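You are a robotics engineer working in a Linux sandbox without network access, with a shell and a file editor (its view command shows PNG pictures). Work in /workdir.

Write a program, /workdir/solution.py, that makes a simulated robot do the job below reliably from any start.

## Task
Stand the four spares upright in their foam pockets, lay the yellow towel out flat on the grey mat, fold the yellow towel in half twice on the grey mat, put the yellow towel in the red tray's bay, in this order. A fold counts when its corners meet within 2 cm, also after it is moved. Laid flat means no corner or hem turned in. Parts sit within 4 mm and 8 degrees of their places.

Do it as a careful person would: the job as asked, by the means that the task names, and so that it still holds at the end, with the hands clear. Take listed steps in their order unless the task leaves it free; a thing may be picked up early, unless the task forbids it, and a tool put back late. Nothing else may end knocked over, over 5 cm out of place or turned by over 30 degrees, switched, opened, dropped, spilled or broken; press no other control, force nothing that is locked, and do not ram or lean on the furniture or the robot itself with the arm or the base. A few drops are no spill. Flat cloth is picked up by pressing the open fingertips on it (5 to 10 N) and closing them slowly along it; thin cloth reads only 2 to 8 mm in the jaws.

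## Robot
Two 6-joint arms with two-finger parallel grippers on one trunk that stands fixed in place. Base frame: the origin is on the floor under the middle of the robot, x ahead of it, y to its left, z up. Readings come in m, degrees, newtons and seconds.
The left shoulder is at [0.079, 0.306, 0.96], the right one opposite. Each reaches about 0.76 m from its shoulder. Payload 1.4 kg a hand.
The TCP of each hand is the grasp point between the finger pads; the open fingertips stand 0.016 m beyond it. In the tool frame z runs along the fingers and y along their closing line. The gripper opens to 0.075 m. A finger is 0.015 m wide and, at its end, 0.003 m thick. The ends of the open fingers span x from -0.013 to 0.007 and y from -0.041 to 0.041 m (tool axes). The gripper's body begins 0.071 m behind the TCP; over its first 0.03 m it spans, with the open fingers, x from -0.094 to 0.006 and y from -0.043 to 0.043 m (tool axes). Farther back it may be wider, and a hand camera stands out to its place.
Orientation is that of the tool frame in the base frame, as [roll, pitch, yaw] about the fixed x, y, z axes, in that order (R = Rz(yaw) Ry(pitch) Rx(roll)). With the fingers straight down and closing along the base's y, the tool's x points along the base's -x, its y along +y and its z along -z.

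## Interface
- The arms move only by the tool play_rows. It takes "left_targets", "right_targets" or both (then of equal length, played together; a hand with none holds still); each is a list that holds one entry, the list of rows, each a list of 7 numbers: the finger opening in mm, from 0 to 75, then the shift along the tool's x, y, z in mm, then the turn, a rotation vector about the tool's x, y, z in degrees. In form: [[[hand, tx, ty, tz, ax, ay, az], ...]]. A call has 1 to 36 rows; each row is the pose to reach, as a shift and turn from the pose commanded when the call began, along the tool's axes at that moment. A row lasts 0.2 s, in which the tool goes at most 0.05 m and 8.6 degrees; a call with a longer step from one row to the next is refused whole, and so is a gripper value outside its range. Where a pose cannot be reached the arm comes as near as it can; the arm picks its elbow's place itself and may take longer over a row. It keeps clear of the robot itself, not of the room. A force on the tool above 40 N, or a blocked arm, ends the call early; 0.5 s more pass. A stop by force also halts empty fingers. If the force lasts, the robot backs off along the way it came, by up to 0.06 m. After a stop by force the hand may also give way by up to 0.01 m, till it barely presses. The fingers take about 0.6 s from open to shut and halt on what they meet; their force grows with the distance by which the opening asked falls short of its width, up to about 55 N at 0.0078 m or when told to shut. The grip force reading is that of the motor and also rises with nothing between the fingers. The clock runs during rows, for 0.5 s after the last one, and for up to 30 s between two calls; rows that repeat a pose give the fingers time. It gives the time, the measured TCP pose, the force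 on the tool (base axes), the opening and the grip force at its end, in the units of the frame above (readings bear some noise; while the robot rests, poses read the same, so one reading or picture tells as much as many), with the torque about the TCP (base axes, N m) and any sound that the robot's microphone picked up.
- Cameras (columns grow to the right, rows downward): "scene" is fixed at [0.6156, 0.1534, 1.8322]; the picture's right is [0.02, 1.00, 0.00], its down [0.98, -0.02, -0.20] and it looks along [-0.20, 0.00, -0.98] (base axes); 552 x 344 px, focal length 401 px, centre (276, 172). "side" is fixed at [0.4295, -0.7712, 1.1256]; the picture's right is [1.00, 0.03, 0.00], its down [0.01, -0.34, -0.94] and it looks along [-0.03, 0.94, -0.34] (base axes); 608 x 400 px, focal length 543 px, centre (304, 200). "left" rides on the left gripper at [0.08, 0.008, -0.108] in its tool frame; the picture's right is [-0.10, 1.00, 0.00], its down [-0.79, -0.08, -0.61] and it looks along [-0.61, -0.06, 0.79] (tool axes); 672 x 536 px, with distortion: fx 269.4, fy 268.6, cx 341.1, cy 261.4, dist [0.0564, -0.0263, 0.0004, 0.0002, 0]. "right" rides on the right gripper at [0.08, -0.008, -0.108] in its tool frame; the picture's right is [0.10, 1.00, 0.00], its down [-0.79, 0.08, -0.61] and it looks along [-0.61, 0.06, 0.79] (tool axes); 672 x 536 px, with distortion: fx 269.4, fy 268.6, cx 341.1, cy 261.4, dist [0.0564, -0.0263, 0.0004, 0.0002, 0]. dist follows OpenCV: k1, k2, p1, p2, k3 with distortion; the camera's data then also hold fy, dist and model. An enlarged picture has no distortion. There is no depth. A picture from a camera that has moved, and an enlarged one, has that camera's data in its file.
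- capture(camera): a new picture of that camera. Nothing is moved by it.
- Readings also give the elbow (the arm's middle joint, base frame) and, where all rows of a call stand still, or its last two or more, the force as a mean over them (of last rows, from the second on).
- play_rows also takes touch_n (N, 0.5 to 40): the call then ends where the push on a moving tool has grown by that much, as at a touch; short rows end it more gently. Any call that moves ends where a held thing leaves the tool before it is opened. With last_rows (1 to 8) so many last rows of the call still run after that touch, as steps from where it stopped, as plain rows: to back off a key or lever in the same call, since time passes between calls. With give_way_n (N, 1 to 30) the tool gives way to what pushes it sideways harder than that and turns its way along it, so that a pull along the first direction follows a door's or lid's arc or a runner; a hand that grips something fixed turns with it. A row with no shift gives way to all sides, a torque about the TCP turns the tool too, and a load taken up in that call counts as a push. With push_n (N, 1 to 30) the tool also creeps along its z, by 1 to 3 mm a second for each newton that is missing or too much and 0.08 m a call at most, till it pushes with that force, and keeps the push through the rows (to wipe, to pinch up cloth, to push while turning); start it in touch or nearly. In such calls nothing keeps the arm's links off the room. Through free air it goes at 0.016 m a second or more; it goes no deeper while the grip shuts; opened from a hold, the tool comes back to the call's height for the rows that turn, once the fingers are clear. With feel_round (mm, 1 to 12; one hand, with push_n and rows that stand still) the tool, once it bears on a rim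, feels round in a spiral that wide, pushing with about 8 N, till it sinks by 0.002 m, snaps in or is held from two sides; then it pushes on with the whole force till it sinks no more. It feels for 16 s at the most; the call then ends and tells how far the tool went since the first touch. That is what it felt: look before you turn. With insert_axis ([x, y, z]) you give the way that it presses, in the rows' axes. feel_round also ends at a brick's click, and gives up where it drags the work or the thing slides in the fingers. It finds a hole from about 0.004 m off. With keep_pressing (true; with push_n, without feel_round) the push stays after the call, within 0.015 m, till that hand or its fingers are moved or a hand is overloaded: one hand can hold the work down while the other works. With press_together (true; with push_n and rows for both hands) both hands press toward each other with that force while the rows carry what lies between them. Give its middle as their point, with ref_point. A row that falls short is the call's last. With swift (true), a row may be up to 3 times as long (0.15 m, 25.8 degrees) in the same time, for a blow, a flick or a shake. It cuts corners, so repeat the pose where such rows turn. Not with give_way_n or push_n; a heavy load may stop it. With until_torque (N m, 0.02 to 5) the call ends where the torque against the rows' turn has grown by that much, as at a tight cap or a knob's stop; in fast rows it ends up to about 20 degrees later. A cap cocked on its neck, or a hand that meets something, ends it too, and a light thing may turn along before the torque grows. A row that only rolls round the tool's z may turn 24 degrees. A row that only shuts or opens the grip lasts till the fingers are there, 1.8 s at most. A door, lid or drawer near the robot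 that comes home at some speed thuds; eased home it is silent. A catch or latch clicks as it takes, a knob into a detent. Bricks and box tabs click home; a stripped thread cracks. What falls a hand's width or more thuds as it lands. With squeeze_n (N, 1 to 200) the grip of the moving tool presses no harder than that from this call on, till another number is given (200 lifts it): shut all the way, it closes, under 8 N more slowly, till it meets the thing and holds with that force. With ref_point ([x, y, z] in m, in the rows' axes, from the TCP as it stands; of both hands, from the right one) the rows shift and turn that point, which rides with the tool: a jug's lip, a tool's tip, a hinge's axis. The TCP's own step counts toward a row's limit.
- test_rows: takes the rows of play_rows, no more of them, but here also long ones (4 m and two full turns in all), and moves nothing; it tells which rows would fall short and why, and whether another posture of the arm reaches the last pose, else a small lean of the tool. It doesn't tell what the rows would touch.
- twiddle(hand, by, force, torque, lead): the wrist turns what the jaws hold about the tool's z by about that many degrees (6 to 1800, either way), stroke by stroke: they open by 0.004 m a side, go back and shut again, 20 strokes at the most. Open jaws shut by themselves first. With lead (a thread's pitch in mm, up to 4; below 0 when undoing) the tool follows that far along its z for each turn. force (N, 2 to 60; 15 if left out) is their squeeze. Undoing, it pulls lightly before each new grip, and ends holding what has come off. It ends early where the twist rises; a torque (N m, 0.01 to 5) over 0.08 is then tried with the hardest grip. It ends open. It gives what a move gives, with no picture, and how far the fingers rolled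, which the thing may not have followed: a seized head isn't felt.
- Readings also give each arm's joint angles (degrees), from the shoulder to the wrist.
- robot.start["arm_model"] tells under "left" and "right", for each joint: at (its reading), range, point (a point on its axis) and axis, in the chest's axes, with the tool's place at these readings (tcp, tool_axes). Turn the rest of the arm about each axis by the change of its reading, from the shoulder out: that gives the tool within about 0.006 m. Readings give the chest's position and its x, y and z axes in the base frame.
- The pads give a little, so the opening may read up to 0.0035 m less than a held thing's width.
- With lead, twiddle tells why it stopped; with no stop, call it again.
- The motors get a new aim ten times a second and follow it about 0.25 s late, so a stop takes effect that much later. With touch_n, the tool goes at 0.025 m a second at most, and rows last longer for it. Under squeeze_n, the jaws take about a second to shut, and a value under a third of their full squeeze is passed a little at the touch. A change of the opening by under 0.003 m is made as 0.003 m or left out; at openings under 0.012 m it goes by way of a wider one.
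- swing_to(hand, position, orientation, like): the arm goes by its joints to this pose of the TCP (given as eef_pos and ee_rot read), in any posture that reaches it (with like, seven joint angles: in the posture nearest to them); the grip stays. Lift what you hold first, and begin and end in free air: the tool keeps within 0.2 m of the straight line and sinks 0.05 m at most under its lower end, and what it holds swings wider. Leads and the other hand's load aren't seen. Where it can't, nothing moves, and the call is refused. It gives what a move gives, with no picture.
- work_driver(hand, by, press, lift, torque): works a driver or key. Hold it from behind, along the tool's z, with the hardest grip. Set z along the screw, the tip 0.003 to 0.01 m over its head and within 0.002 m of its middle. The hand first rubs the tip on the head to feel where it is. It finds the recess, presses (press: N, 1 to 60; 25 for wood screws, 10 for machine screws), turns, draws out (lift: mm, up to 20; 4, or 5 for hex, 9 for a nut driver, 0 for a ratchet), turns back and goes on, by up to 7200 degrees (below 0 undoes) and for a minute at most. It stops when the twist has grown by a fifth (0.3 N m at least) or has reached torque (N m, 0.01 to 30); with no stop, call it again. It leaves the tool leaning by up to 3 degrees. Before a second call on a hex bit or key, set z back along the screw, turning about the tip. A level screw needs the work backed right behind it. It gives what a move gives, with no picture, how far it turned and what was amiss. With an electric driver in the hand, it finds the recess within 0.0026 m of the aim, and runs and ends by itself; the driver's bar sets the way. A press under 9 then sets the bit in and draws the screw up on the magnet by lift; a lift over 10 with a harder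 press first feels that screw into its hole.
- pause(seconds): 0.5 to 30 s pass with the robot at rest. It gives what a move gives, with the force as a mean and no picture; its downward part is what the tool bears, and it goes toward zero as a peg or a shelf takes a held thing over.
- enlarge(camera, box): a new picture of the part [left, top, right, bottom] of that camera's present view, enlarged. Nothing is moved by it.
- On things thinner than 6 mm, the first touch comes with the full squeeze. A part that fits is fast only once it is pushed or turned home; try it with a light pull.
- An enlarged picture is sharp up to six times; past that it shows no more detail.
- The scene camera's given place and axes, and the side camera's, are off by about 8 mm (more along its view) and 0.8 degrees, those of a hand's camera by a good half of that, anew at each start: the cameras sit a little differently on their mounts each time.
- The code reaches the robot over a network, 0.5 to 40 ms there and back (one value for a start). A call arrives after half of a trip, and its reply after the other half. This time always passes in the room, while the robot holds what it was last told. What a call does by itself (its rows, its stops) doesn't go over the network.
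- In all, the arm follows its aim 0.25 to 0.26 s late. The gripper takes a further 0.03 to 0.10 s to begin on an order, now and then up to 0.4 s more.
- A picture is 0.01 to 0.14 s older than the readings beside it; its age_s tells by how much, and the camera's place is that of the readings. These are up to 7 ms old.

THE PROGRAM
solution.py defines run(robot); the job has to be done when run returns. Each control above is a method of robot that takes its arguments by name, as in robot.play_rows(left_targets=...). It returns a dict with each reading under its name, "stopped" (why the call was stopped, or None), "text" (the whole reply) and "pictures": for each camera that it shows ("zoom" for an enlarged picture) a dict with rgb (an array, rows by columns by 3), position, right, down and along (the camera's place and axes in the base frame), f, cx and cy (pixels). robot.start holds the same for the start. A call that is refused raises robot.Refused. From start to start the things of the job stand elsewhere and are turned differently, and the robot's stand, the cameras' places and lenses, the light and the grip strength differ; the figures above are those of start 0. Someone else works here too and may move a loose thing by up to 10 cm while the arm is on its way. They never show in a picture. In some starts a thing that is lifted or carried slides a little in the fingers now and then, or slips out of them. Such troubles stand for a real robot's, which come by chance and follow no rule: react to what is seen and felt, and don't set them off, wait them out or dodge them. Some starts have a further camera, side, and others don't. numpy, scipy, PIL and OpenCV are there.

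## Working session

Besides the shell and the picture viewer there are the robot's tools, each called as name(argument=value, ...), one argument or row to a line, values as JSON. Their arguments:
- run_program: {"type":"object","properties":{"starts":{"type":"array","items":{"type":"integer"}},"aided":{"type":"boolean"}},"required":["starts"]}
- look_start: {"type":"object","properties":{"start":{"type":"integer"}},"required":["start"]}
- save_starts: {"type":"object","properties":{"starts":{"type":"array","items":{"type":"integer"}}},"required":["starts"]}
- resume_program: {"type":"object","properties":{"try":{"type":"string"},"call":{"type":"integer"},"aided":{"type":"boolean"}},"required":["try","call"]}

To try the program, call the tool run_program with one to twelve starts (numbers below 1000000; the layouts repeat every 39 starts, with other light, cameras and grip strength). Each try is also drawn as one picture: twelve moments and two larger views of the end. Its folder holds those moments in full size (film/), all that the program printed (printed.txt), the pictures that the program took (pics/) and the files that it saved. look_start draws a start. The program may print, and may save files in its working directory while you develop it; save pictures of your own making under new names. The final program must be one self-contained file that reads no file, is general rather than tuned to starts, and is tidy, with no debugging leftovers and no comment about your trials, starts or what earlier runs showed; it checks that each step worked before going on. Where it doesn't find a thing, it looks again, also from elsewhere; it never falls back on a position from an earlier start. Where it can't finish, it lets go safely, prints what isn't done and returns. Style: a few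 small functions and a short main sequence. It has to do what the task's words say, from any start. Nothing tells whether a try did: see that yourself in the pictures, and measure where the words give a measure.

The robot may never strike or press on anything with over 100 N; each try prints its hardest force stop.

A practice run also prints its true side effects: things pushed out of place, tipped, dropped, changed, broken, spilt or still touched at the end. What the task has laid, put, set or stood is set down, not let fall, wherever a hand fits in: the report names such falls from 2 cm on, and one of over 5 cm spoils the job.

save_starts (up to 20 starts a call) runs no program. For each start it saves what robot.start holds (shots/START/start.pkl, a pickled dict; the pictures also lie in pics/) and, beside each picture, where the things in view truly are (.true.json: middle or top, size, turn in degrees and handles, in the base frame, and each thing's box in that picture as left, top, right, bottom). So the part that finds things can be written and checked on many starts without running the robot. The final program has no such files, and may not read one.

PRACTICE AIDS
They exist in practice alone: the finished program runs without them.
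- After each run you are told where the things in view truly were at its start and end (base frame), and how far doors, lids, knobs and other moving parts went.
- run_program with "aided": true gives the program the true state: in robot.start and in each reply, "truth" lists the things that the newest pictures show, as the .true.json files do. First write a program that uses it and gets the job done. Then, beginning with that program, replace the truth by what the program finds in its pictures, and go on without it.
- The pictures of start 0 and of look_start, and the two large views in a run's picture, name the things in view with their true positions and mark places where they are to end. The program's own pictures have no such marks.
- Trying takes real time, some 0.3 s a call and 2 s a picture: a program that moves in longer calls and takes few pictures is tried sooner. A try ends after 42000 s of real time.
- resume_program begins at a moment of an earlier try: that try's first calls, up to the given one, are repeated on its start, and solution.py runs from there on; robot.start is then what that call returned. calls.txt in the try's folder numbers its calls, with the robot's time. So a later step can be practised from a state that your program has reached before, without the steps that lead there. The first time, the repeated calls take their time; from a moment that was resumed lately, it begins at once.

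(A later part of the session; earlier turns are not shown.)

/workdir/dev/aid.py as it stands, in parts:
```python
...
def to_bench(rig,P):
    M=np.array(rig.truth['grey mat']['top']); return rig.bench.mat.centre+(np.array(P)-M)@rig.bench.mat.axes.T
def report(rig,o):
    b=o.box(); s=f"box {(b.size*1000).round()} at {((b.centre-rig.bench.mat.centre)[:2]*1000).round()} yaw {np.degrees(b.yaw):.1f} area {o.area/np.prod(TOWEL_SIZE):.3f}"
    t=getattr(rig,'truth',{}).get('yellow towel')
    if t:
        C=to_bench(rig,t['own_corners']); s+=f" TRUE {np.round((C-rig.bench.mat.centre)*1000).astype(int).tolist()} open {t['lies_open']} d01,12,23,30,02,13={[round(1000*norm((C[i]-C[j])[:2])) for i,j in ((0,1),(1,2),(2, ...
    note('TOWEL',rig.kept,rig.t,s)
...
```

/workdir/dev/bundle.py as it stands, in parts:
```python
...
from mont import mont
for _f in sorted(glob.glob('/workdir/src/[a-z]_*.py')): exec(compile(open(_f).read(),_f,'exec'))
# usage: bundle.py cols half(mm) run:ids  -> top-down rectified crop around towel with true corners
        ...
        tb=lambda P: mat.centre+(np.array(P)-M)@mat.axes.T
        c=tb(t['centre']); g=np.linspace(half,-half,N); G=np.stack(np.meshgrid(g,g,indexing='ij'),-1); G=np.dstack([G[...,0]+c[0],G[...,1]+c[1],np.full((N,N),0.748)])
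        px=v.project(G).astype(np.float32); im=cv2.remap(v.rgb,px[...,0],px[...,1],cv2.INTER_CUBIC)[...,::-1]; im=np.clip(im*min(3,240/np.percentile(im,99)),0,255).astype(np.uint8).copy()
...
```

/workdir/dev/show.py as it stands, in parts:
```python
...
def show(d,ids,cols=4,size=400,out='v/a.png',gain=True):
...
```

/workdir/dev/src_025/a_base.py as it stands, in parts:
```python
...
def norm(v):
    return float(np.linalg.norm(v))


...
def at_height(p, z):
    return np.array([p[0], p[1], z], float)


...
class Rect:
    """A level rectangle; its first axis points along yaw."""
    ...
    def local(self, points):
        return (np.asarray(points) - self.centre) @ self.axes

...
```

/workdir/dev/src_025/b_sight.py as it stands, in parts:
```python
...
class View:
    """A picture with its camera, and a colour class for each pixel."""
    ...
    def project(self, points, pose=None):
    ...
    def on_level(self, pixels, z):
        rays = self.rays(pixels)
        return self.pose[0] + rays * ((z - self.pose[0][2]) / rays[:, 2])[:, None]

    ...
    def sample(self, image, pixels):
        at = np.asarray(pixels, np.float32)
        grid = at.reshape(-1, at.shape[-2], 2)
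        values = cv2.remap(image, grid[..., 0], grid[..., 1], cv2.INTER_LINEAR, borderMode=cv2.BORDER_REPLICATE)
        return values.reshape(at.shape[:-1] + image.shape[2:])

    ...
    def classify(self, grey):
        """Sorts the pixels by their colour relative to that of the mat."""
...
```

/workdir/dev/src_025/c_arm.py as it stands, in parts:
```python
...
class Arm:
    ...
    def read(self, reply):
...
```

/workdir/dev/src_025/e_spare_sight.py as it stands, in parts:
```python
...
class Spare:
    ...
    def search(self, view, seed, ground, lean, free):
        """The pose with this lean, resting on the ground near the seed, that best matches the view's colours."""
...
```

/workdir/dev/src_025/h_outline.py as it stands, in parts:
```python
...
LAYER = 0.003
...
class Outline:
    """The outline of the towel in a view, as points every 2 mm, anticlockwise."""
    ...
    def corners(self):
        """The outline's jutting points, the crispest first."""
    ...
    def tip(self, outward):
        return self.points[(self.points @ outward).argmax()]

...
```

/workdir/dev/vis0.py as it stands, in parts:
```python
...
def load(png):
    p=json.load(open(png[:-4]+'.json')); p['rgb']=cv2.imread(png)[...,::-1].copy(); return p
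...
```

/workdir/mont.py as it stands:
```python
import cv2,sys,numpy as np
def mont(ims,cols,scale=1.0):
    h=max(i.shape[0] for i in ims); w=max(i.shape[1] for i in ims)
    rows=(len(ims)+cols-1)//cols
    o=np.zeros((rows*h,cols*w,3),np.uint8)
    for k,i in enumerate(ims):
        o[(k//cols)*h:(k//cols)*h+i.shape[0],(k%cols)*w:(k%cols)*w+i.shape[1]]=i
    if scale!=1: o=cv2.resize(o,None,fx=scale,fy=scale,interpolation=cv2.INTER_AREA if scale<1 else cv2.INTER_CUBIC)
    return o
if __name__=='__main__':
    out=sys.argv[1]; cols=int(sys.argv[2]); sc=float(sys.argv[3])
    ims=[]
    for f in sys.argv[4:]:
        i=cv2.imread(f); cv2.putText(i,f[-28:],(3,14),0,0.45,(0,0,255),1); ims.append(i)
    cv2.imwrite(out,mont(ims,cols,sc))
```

View /workdir/v/a.png

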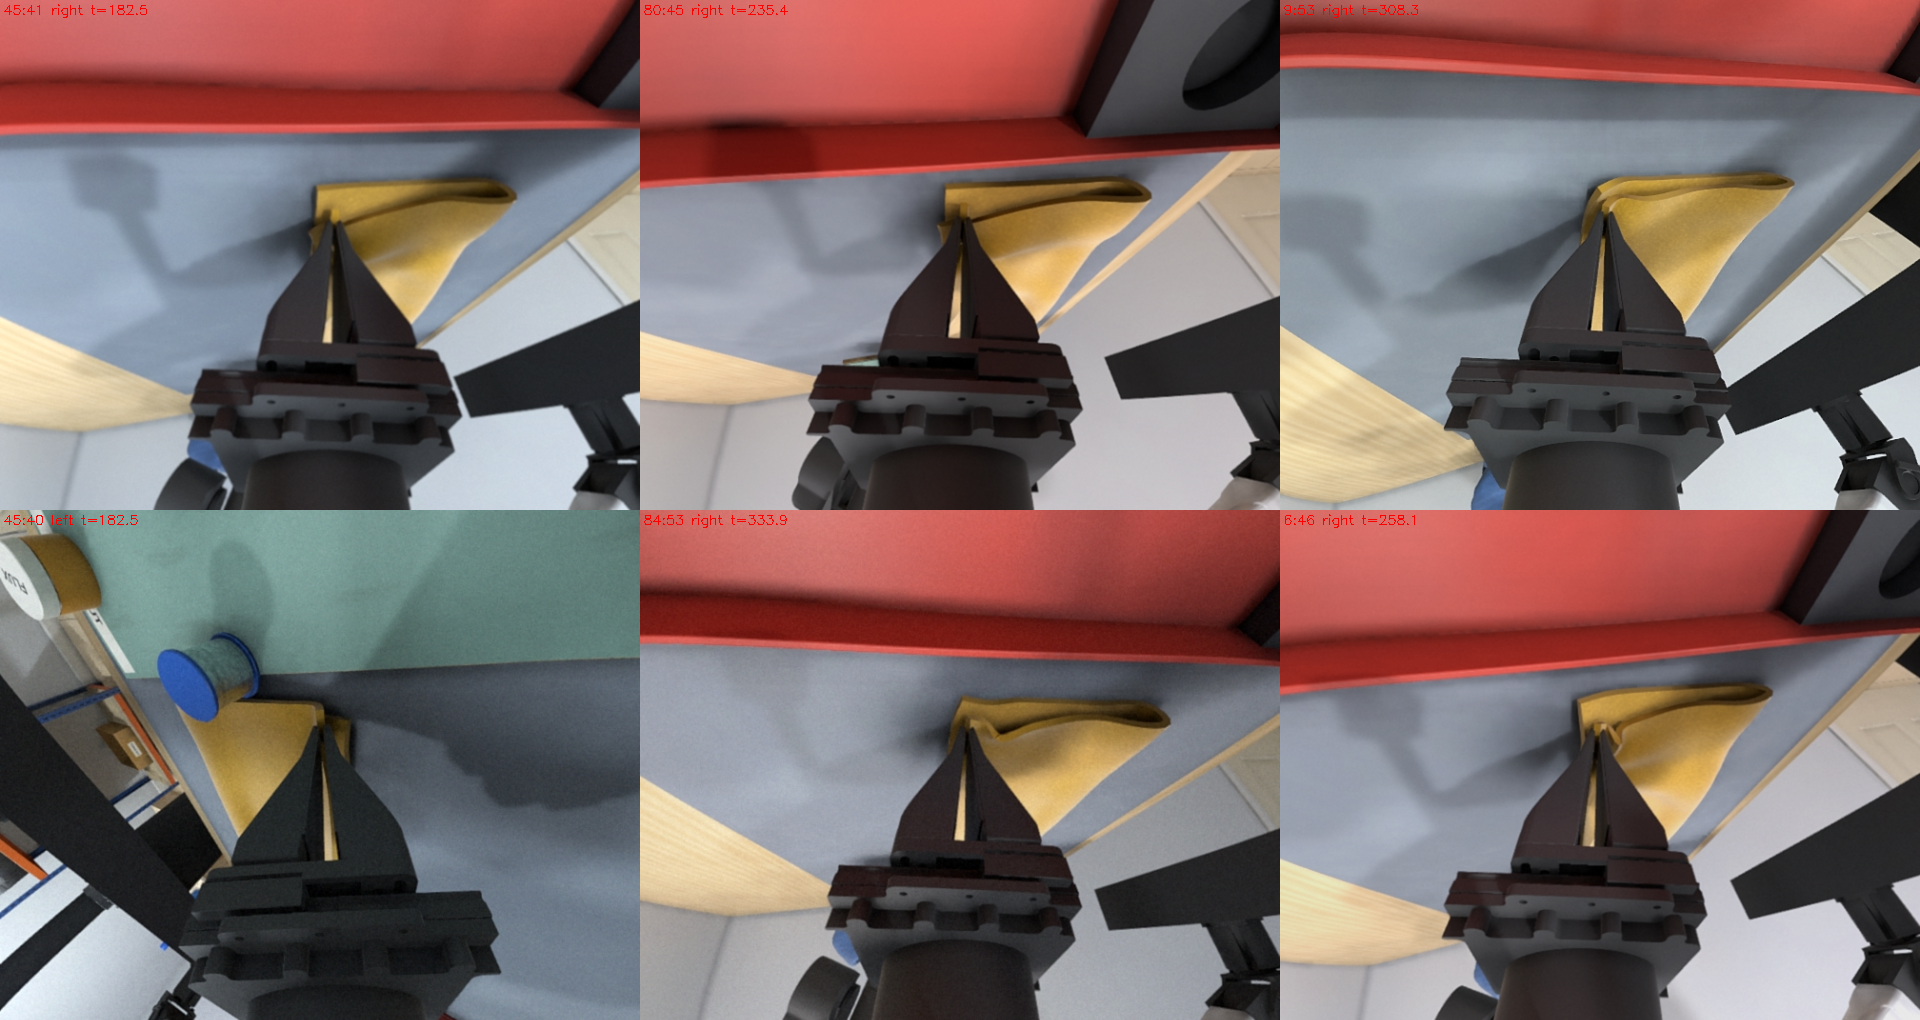

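```bash
cd /workdir; cat > dev/t46.py <<'E'
# corner offsets (B,C,D relative to A) in the bundle's own frame, per step
import sys,re,glob,ast,itertools,numpy as np
def rot(a): return np.array([[np.cos(a),-np.sin(a)],[np.sin(a),np.cos(a)]])
for f in sorted(sum([glob.glob(f'runs/{r}_*/log.txt') for r in sys.argv[1:]],[])):
    step=None; order=None; out=[]; seen=set()
    for l in open(f):
        if l.startswith('STEP'): step=l.split()[1]; done=False; t=l.split()[2]
        m=re.search(r'(\[\[.*?\]\])',l) if l.startswith(('TOWEL','GLANCE')) else None
        if not m or step in (None,'spread_towel'): continue
        C=np.array(ast.literal_eval(m[1]),float); tag='end' if l.startswith('TOWEL') else ' '.join(l[7:].split(' [')[0].split()[:-1])
        if step=='fold_away':
            if tag=='drawn':
                far=np.argsort(C[:,2])[:2]; near=np.argsort(C[:,2])[2:]
                order=[max(far,key=lambda i:C[i,1]),max(near,key=lambda i:C[i,1]),min(near,key=lambda i:C[i,1]),min(far,key=lambda i:C[i,1])]
            if tag=='end' and order:
                A,B,Cc,D=C[order]; yaw=np.arctan2(*(A-D)[[1,0]])-np.pi/2; R=rot(yaw); A0=A
                print(f.split('/')[1],t,'fold1 B-A',((B-A)[:2]@R).round(),'C-D',((Cc-D)[:2]@R).round(),'yaw',round(np.degrees(yaw)))
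            continue
        if not order or tag not in ('placed','let go','end','closed'): continue
        A,B,Cc,D=C[order]
        if step in('stow',) or step=='turn_bundle' and tag=='end': R=rot(np.pi/2)
        s=[((p-A)[:2]@R).round().astype(int).tolist() for p in (B,Cc,D)]; sp=max(np.linalg.norm((a-b)[:2]) for a,b in itertools.combinations(C,2))
        if step=='fold_across' and tag=='closed': print('     closed C-D',((Cc-D)[:2]@R).round(), l.split(']]')[1].strip(), 'D',D); continue
        print(f"     {step[:6]:6} {tag:7} B,C,D {str(s):38} z {C[order][:,2].astype(int)} spread {sp:.0f}",'A moved '+str(((A-A0)[:2]@R).round()) if step=='fold_across' else '')
E
python dev/t46.py 026; grep -h "VARIANT" runs/026*/log.txt | cut -c1-150
```

```text
026_start17 197.1 fold1 B-A [-5.  8.] C-D [6. 8.] yaw -1
     closed C-D [13.  6.] {'left': ([-117, -139, 9], 0.0063)} D [ -78. -155.   10.]
     fold_a placed  B,C,D [[-5, 7], [-15, -3], [-19, -31]]       z [ 5 14 23 17] spread 41 A moved [ 6. -1.]
     fold_a let go  B,C,D [[-5, 7], [-17, 4], [-20, -11]]        z [ 5 13 25 27] spread 23 A moved [ 6. -1.]
     fold_a end     B,C,D [[-5, 7], [-17, 4], [-20, -11]]        z [ 5 13 25 27] spread 23 A moved [ 6. -1.]
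     turn_b end     B,C,D [[-5, 8], [-21, 13], [-20, -2]]        z [ 5 13 23 30] spread 25 
     stow   closed  B,C,D [[-6, -1], [-10, 6], [-16, 3]]         z [18 24 41 42] spread 16 
     stow   placed  B,C,D [[-5, -4], [-10, 8], [-14, 6]]         z [15 24 39 42] spread 15 
     stow   end     B,C,D [[-5, 13], [-23, 27], [-21, 15]]       z [ 7 13 16 23] spread 35 
     stow   end     B,C,D [[-5, 13], [-23, 27], [-21, 15]]       z [ 7 13 16 23] spread 35 
026_start2 129.5 fold1 B-A [-8. 12.] C-D [7. 8.] yaw -1
     closed C-D [5. 8.] {'left': ([-61, -149, 8], 0.005)} D [ -39. -153.    9.]
     fold_a placed  B,C,D [[-9, 11], [-5, 8], [-13, -4]]         z [ 3 12 19 29] spread 16 A moved [1. 1.]
     fold_a let go  B,C,D [[-9, 11], [-7, 10], [-16, 3]]         z [ 3  7 13 22] spread 16 A moved [1. 1.]
     fold_a end     B,C,D [[-9, 11], [-7, 10], [-16, 3]]         z [ 3  7 13 22] spread 16 A moved [1. 1.]
     turn_b end     B,C,D [[-8, 11], [-4, 8], [-14, 2]]          z [ 3  9 12 20] spread 14 
     stow   closed  B,C,D [[-5, -8], [1, 0], [-4, -2]]           z [ 7 10 34 37] spread 10 
     stow   placed  B,C,D [[-4, -8], [3, 5], [-3, 7]]            z [ 9 16 35 40] spread 15 
     stow   end     B,C,D [[-8, 12], [-5, 9], [-13, 11]]         z [ 7  7 16 27] spread 17 
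     stow   end     B,C,D [[-8, 12], [-5, 9], [-13, 11]]         z [ 7  7 16 27] spread 17 
026_start45 156.9 fold1 B-A [-4.  9.] C-D [34. 23.] yaw -2
     closed C-D [30. 17.] {'left': ([-14, -119, 6], 0.0048)} D [ -10. -136.    3.]
     fold_a placed  B,C,D [[-4, 8], [-21, -10], [39, -194]]      z [ 3  9 34  3] spread 206 A moved [-0.  1.]
     fold_a let go  B,C,D [[-4, 9], [-33, 7], [39, -193]]        z [ 3  9 14  3] spread 212 A moved [0. 0.]
     fold_a end     B,C,D [[-4, 9], [-33, 7], [39, -193]]        z [ 3  9 14  3] spread 212 A moved [0. 0.]
026_start45 323.4 fold1 B-A [-5. 10.] C-D [ 7. 11.] yaw -1
     closed C-D [22. 10.] {'left': ([-70, -138, 5], 0.0067)} D [ -22. -174.   10.]
     fold_a placed  B,C,D [[-4, 10], [3, 21], [-24, 4]]          z [ 3 11 32 69] spread 32 A moved [ -2. -11.]
     fold_a let go  B,C,D [[-6, 9], [-2, 74], [-14, 60]]         z [ 3 11 47 86] spread 74 A moved [-3.  8.]
     fold_a end     B,C,D [[-8, 14], [-88, 165], [-135, 148]]    z [ 3 11 14 17] spread 200 A moved [-3.  9.]
026_start48 305.9 fold1 B-A [-5.  8.] C-D [-1.  4.] yaw -2
     closed C-D [3. 0.] {'left': ([24, -134, 6], 0.0065)} D [  36. -140.   19.]
     fold_a placed  B,C,D [[-4, 8], [-12, 3], [-16, 2]]          z [ 3  9 30 33] spread 16 A moved [ 2. -2.]
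     fold_a let go  B,C,D [[-4, 8], [-19, 11], [-16, 3]]         z [ 3  9 14 21] spread 22 A moved [ 2. -2.]
     fold_a end     B,C,D [[-4, 8], [-19, 11], [-16, 3]]         z [ 3  9 14 21] spread 22 A moved [ 2. -2.]
     turn_b end     B,C,D [[-5, 7], [-19, 10], [-16, 2]]         z [ 3  9 15 21] spread 21 
     stow   closed  B,C,D [[5, -13], [-5, -10], [-16, -7]]       z [16 18 29 45] spread 22 
     stow   placed  B,C,D [[3, -9], [-6, -4], [-17, 4]]          z [12 18 27 42] spread 24 
     stow   end     B,C,D [[-8, 11], [-21, 14], [-20, 13]]       z [ 7  8 12 26] spread 25 
     stow   end     B,C,D [[-8, 11], [-21, 14], [-20, 13]]       z [ 7  8 12 26] spread 25 
026_start6 231.6 fold1 B-A [-6.  7.] C-D [13.  8.] yaw -4
     closed C-D [20. -4.] {'left': ([-22, -152, 7], 0.006)} D [ -19. -156.   14.]
     fold_a placed  B,C,D [[-5, 6], [-26, 5], [-48, 0]]          z [ 4 12 25 24] spread 48 A moved [22. -0.]
     fold_a let go  B,C,D [[-5, 6], [-30, 11], [-50, -1]]        z [ 4 12 14 21] spread 50 A moved [22.  3.]
     fold_a end     B,C,D [[-5, 6], [-30, 11], [-50, -1]]        z [ 4 12 14 21] spread 50 A moved [22.  3.]
     turn_b end     B,C,D [[-4, 7], [-35, 25], [-53, 11]]        z [ 4 12 16 25] spread 54 
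     stow   closed  B,C,D [[3, -13], [-35, -6], [-37, 5]]        z [ 3 14 22 38] spread 44 
     stow   placed  B,C,D [[1, -12], [-37, -4], [-42, 5]]        z [ 9 24 31 49] spread 46 
     stow   end     B,C,D [[2, 8], [-33, 21], [-47, 12]]         z [ 3 12  9 34] spread 49 
     stow   closed  B,C,D [[-2, 0], [-29, 5], [-40, 25]]         z [ 5 22 17 51] spread 47 
     stow   placed  B,C,D [[-1, -6], [-29, 0], [-44, 17]]        z [17 30 23 57] spread 49 
     stow   end     B,C,D [[4, 14], [-33, 28], [-44, 19]]        z [ 3  8  5 34] spread 48 
     stow   closed  B,C,D [[4, 4], [-36, 22], [-39, 14]]         z [18 13 18 49] spread 44 
     stow   placed  B,C,D [[0, 8], [-58, 8], [-4, -91]]          z [21 14 32  7] spread 113 
     stow   end     B,C,D [[-1, 26], [-64, 13], [-18, -94]]      z [ 7  9 47  7] spread 121 
026_start80 209.1 fold1 B-A [ 2. 10.] C-D [35. 20.] yaw -2
     closed C-D [45. -0.] {'left': ([-101, -154, 7], 0.0047)} D [ -76. -167.    3.]
     fold_a placed  B,C,D [[2, 10], [0, 15], [-38, -19]]         z [ 3 10 20 29] spread 51 A moved [1. 1.]
     fold_a let go  B,C,D [[2, 10], [0, 15], [-32, 13]]          z [ 3 10 15 27] spread 34 A moved [1. 2.]
     fold_a end     B,C,D [[2, 10], [0, 15], [-32, 13]]          z [ 3 10 15 27] spread 34 A moved [1. 2.]
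     turn_b end     B,C,D [[3, 9], [4, 14], [-27, 16]]           z [ 3 10 15 26] spread 31 
     stow   closed  B,C,D [[2, -3], [6, 4], [-24, 10]]           z [12 17 24 45] spread 31 
     stow   placed  B,C,D [[10, -10], [14, -5], [-19, 10]]       z [ 8 22 28 48] spread 36 
     stow   end     B,C,D [[-4, 19], [3, 24], [-23, 23]]         z [ 7  7 12 31] spread 33 
     stow   end     B,C,D [[-4, 19], [3, 24], [-23, 23]]         z [ 7  7 12 31] spread 33 
026_start84 308.8 fold1 B-A [-4.  7.] C-D [2. 8.] yaw -1
     closed C-D [15.  8.] {'left': ([-48, -140, 7], 0.0051)} D [  -1. -168.    3.]
     fold_a placed  B,C,D [[-5, 5], [-6, -2], [-23, -24]]        z [ 3 10 35 54] spread 34 A moved [ 0. -1.]
     fold_a let go  B,C,D [[-5, 5], [-7, 4], [-15, -5]]          z [ 3  9 16 25] spread 16 A moved [ 0. -1.]
     fold_a end     B,C,D [[-5, 5], [-7, 4], [-15, -5]]          z [ 3  9 16 25] spread 16 A moved [ 0. -1.]
     turn_b end     B,C,D [[-5, 6], [-6, 5], [-13, -4]]          z [ 3  9 15 22] spread 14 
     stow   closed  B,C,D [[-2, 2], [-2, 0], [-12, -2]]          z [ 3 17 26 33] spread 12 
     stow   placed  B,C,D [[-2, 8], [-2, 10], [-13, 11]]         z [ 7 16 28 35] spread 17 
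     stow   end     B,C,D [[-2, 10], [-2, 14], [-9, 8]]          z [ 7 11 17 25] spread 14 
     stow   end     B,C,D [[-2, 10], [-2, 14], [-9, 8]]          z [ 7 11 17 25] spread 14 
026_start9 282.6 fold1 B-A [-8.  9.] C-D [3. 6.] yaw -3
     closed C-D [16. 13.] {'left': ([-1, -135, 7], 0.0051)} D [  27. -160.    6.]
     fold_a placed  B,C,D [[-9, 7], [-4, 1], [-23, -20]]         z [ 3 11 22 48] spread 31 A moved [-2.  1.]
     fold_a let go  B,C,D [[-8, 6], [-1, 2], [-7, -4]]           z [ 3 10 14 21] spread 10 A moved [-3.  3.]
     fold_a end     B,C,D [[-8, 6], [-1, 2], [-7, -4]]           z [ 3 10 14 21] spread 10 A moved [-3.  3.]
     turn_b end     B,C,D [[-7, 6], [0, 2], [-5, -2]]            z [ 3 10 15 21] spread 9 
     stow   closed  B,C,D [[1, -4], [-1, 3], [-6, -1]]           z [ 8 24 39 44] spread 8 
     stow   placed  B,C,D [[-5, -1], [-7, 11], [-12, 10]]        z [21 25 38 44] spread 16 
     stow   end     B,C,D [[-10, 4], [-4, 7], [-8, 3]]           z [ 7 14 19 25] spread 11 
     stow   end     B,C,D [[-10, 4], [-4, 7], [-8, 3]]           z [ 7 14 19 25] spread 11 
FOLD left start [-118, -166, 3] end [-119, 216, 3] b [-119, 201, 0] w 0.0036 VARIANT 0.045 0 0.03 0
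FOLD left start [-68, -175, 3] end [-64, 207, 3] b [-72, 192, 0] w 0.005 VARIANT 0.018 0 0.03 -0.008
FOLD left start [-11, -153, 3] end [-51, 214, 3] b [-50, 199, 0] w 0.0035 VARIANT 0.045 0.025 0.03 0
FOLD left start [-70, -165, 3] end [-72, 215, 3] b [-72, 200, 0] w 0.0064 VARIANT 0.068 0 0.03 0
FOLD left start [20, -160, 3] end [29, 221, 3] b [24, 206, 0] w 0.006 VARIANT 0.018 0.05 0.03 -0.004
FOLD left start [-25, -181, 3] end [-17, 199, 3] b [-21, 184, 0] w 0.0036 VARIANT 0.018 0.05 0.03 -0.004
FOLD left start [-99, -181, 3] end [-116, 196, 3] b [-115, 181, 0] w 0.0046 VARIANT 0.068 0 0.03 0
FOLD left start [-55, -171, 3] end [-53, 207, 3] b [-54, 192, 0] w 0.0051 VARIANT 0.068 0 0.03 0
FOLD left start [-7, -162, 3] end [0, 218, 3] b [-1, 203, 0] w 0.0051 VARIANT 0.045 0 0.03 0
```

```bash
cd /workdir; sed -e "s/c=tb(t\['centre'\])/c=tb(t['own_corners']).mean(0)/" -e "s/N=440/N=380/" dev/bundle.py > dev/corner.py; python dev/corner.py 5 55 026_start9:64,80 026_start84:64,80 026_start2:48,64 026_start17:56,72 026_start48:65,81 026_start80:56,72 026_start6:57,69 024_start1:45
```

```text
(no output)
```

View /workdir/v/a.png

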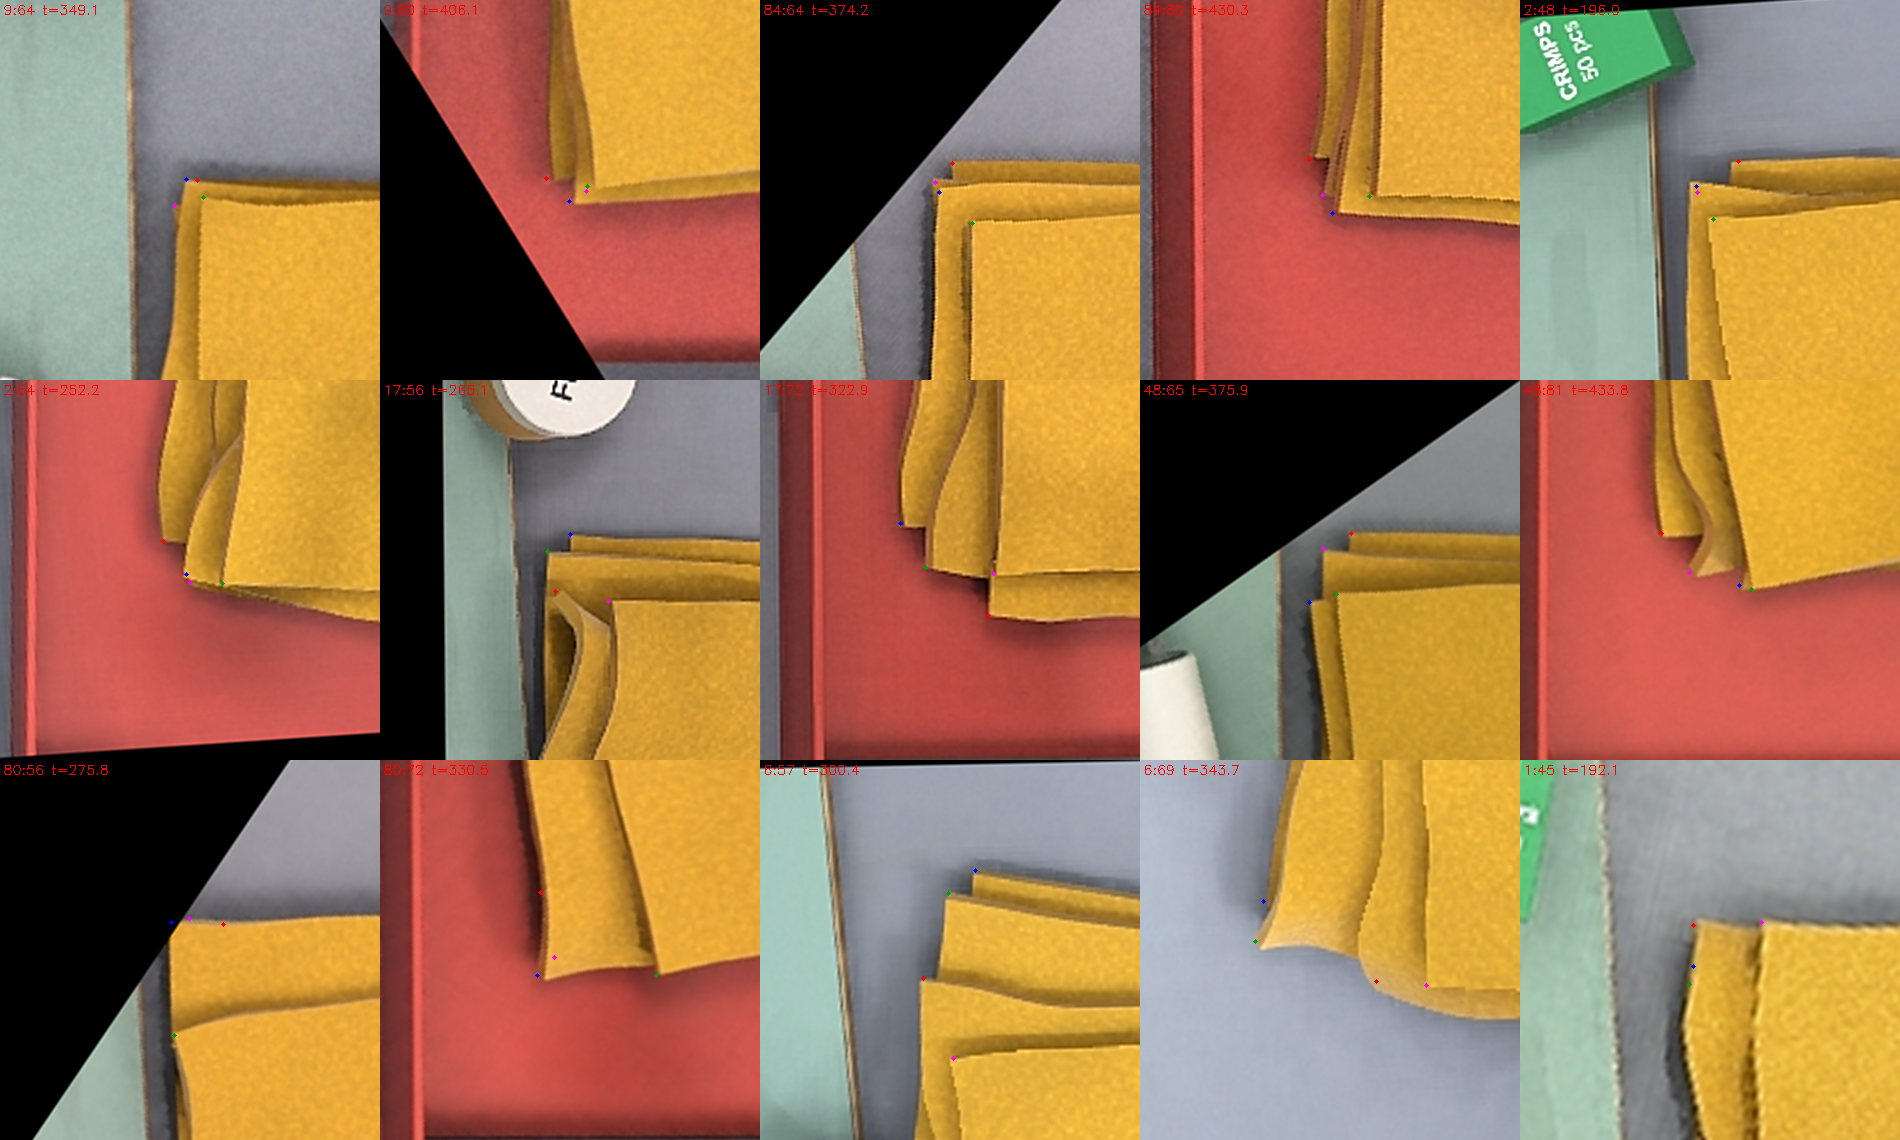

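```bash
cd /workdir; cat >> src/h_outline.py <<'E'

    def misfit(self, corner, layers):
        """How far apart the layers' corners lie at this corner of the box, as far as they show.

        These are the steps of the outline, and the innermost wedge whose edges both stand out bright."""
        def edges(shade):
            rise = ndimage.maximum_filter1d(np.gradient(shade, axis=0), 3, axis=0).clip(0, 0.05) / 0.05
            return np.max([np.mean([np.roll(rise, (-round(slope * k), -k), (0, 1)) for k in range(2, 30)], 0)
                           for slope in np.linspace(-0.3, 0.3, 13)], 0)

        box, view, ground = self.box(), self.view, self.centre[2] - LAYER
        a, b = -box.axes.T[:2] * np.sign(box.local(corner)[:2, None])
        steps = np.arange(-20, 85) * 0.001
        grid = at_height(corner, ground + 2 * layers * LAYER) + steps[:, None, None] * a + steps[None, :, None] * b
        yellow = cv2.GaussianBlur(view.rgb @ np.float32([1, 1, -1]), (0, 0), 1).clip(10)
        shade = ndimage.gaussian_filter(np.log(view.sample(yellow, view.project(grid))), 0.6)
        strength = np.minimum(edges(shade), edges(shade.T).T)[:72, :72]
        wedges = grid[:72, :72][(strength > min(0.7, 0.9 * strength.max())) & (strength == ndimage.maximum_filter(strength, 5))]
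        points = [self.tip(-a * share - b * (1 - share)) for share in (0.3, 0.5, 0.7)]
        points = np.r_[view.on_level(view.project(points), ground + layers * LAYER), [max(wedges, key=lambda p: p @ (a + b))]]
        self.found, self.strength = points, strength  #dbg
        return max(norm((p - q)[:2]) for p in points for q in points)
E
cat > dev/t47.py <<'E'
import sys,pickle,glob,cv2,numpy as np,re
sys.path[:0]=['/workdir']
from mont import mont
for _f in sorted(glob.glob('/workdir/src/[a-z]_*.py')): exec(compile(open(_f).read(),_f,'exec'))
ims=[]; N=240; half=.05; res=[]
def cases(r):
    for f in sorted(glob.glob(f'runs/{r}_*/log.txt')):
        step=None; d=f.split('/')[1]
        for l in open(f):
            if l.startswith('STEP'): step=l.split()[1]
            if r<'026' and l.startswith('TOWEL'): n=int(l.split()[1])
            if r<'026' and l.startswith('folded?'): yield d,n,step
            if l.startswith('SPREAD'): yield d,int(l.split()[2]),l.split()[1]
want=sys.argv[1].split(',')
for r in sys.argv[2:]:
  for d,n,step in cases(r):
    if step not in want: continue
    k=pickle.load(open(glob.glob(f'runs/{d}/v{n:03d}_*.pkl')[0],'rb')); v=View(k['picture'],k['pose']).classify(k['grey'])
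    t=k['truth']['yellow towel']; mat=Rect(*k['bench']['mat']); M=np.array(k['truth']['grey mat']['top'])
    tb=lambda P: mat.centre+(np.array(P)-M)@mat.axes.T
    C=tb(t['own_corners']); o=Outline(v); box=o.box()
    groups=[C] if step!='fold_away' else [C[np.argsort(C[:,1])[:2]],C[np.argsort(C[:,1])[2:]]]
    for G in groups:
        true=max(norm((a-b)[:2]) for a in G for b in G)
        if true>.08: continue
        c=G.mean(0); corner=min(box.corners(),key=lambda p:norm(p-c)); m=o.misfit(corner,len(G)); top=G[G[:,2].argmax()]
        res.append((round(true*1000),round(m*1000),round(norm((o.found[-1]-top)[:2])*1000),d,n,step))
        g=np.linspace(half,-half,N); Q=np.stack(np.meshgrid(g,g,indexing='ij'),-1); Q=np.dstack([Q[...,0]+c[0],Q[...,1]+c[1],np.full((N,N),0.748)])
        px=v.project(Q).astype(np.float32); im=cv2.remap(v.rgb,px[...,0],px[...,1],cv2.INTER_CUBIC)[...,::-1]; im=np.clip(im*min(3,240/np.percentile(im,99)),0,255).astype(np.uint8).copy()
        for P_,col,rad in ((G,(255,0,0),2),(o.found[:-1],(0,120,0),4),(o.found[-1:],(0,0,0),4)):
          for p in P_:
            q=v.on_level(v.project(p[None]),0.748)[0]; cv2.circle(im,(int((c[1]+half-q[1])/2/half*N),int((c[0]+half-q[0])/2/half*N)),rad,col,-1 if rad==2 else 1)
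        cv2.putText(im,f"{d[1:3]}/{d.split('start')[-1]}:{n} true {res[-1][0]} seen {res[-1][1]}",(3,14),0,0.45,(255,255,255),1); ims.append(im)
for x in sorted(res): print(*x)
cv2.imwrite('v/a.png',mont(ims,8))
E
python dev/t47.py fold_across,turn_bundle,stow 024 026
```

```text
9 10 2 026_start9 68 turn_bundle
9 40 34 024_start17 49 fold_across
10 10 3 026_start9 64 fold_across
11 12 6 026_start9 80 stow
14 12 2 026_start2 52 turn_bundle
14 17 3 026_start84 68 turn_bundle
14 19 5 026_start84 80 stow
14 44 33 024_start17 52 turn_bundle
16 18 1 026_start2 48 fold_across
16 18 3 026_start84 64 fold_across
17 5 14 024_start7 52 turn_bundle
17 15 6 024_start9 48 turn_bundle
17 22 4 026_start2 64 stow
18 5 12 024_start9 45 fold_across
18 24 12 024_start7 49 fold_across
18 43 38 024_start17 63 stow
19 16 7 024_start7 63 stow
21 3 17 024_start2 67 turn_bundle
21 18 4 024_start2 64 fold_across
21 19 3 026_start48 69 turn_bundle
22 18 3 026_start48 65 fold_across
23 7 5 024_start0 57 fold_across
23 25 5 026_start17 56 fold_across
25 24 4 026_start17 60 turn_bundle
25 32 5 026_start48 81 stow
26 4 15 024_start9 59 stow
27 19 6 024_start1 45 fold_across
28 16 2 024_start1 48 turn_bundle
29 14 5 024_start10 50 turn_bundle
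30 15 9 024_start0 60 turn_bundle
30 16 3 024_start10 47 fold_across
31 33 4 026_start80 60 turn_bundle
32 18 2 024_start10 61 stow
33 21 5 024_start1 59 stow
33 32 7 026_start80 72 stow
34 32 3 026_start80 56 fold_across
35 41 4 026_start17 72 stow
48 45 1 026_start6 77 stow
49 46 4 026_start6 69 stow
50 52 2 026_start6 57 fold_across
52 10 4 024_start0 71 stow
54 52 2 026_start6 61 turn_bundle
```

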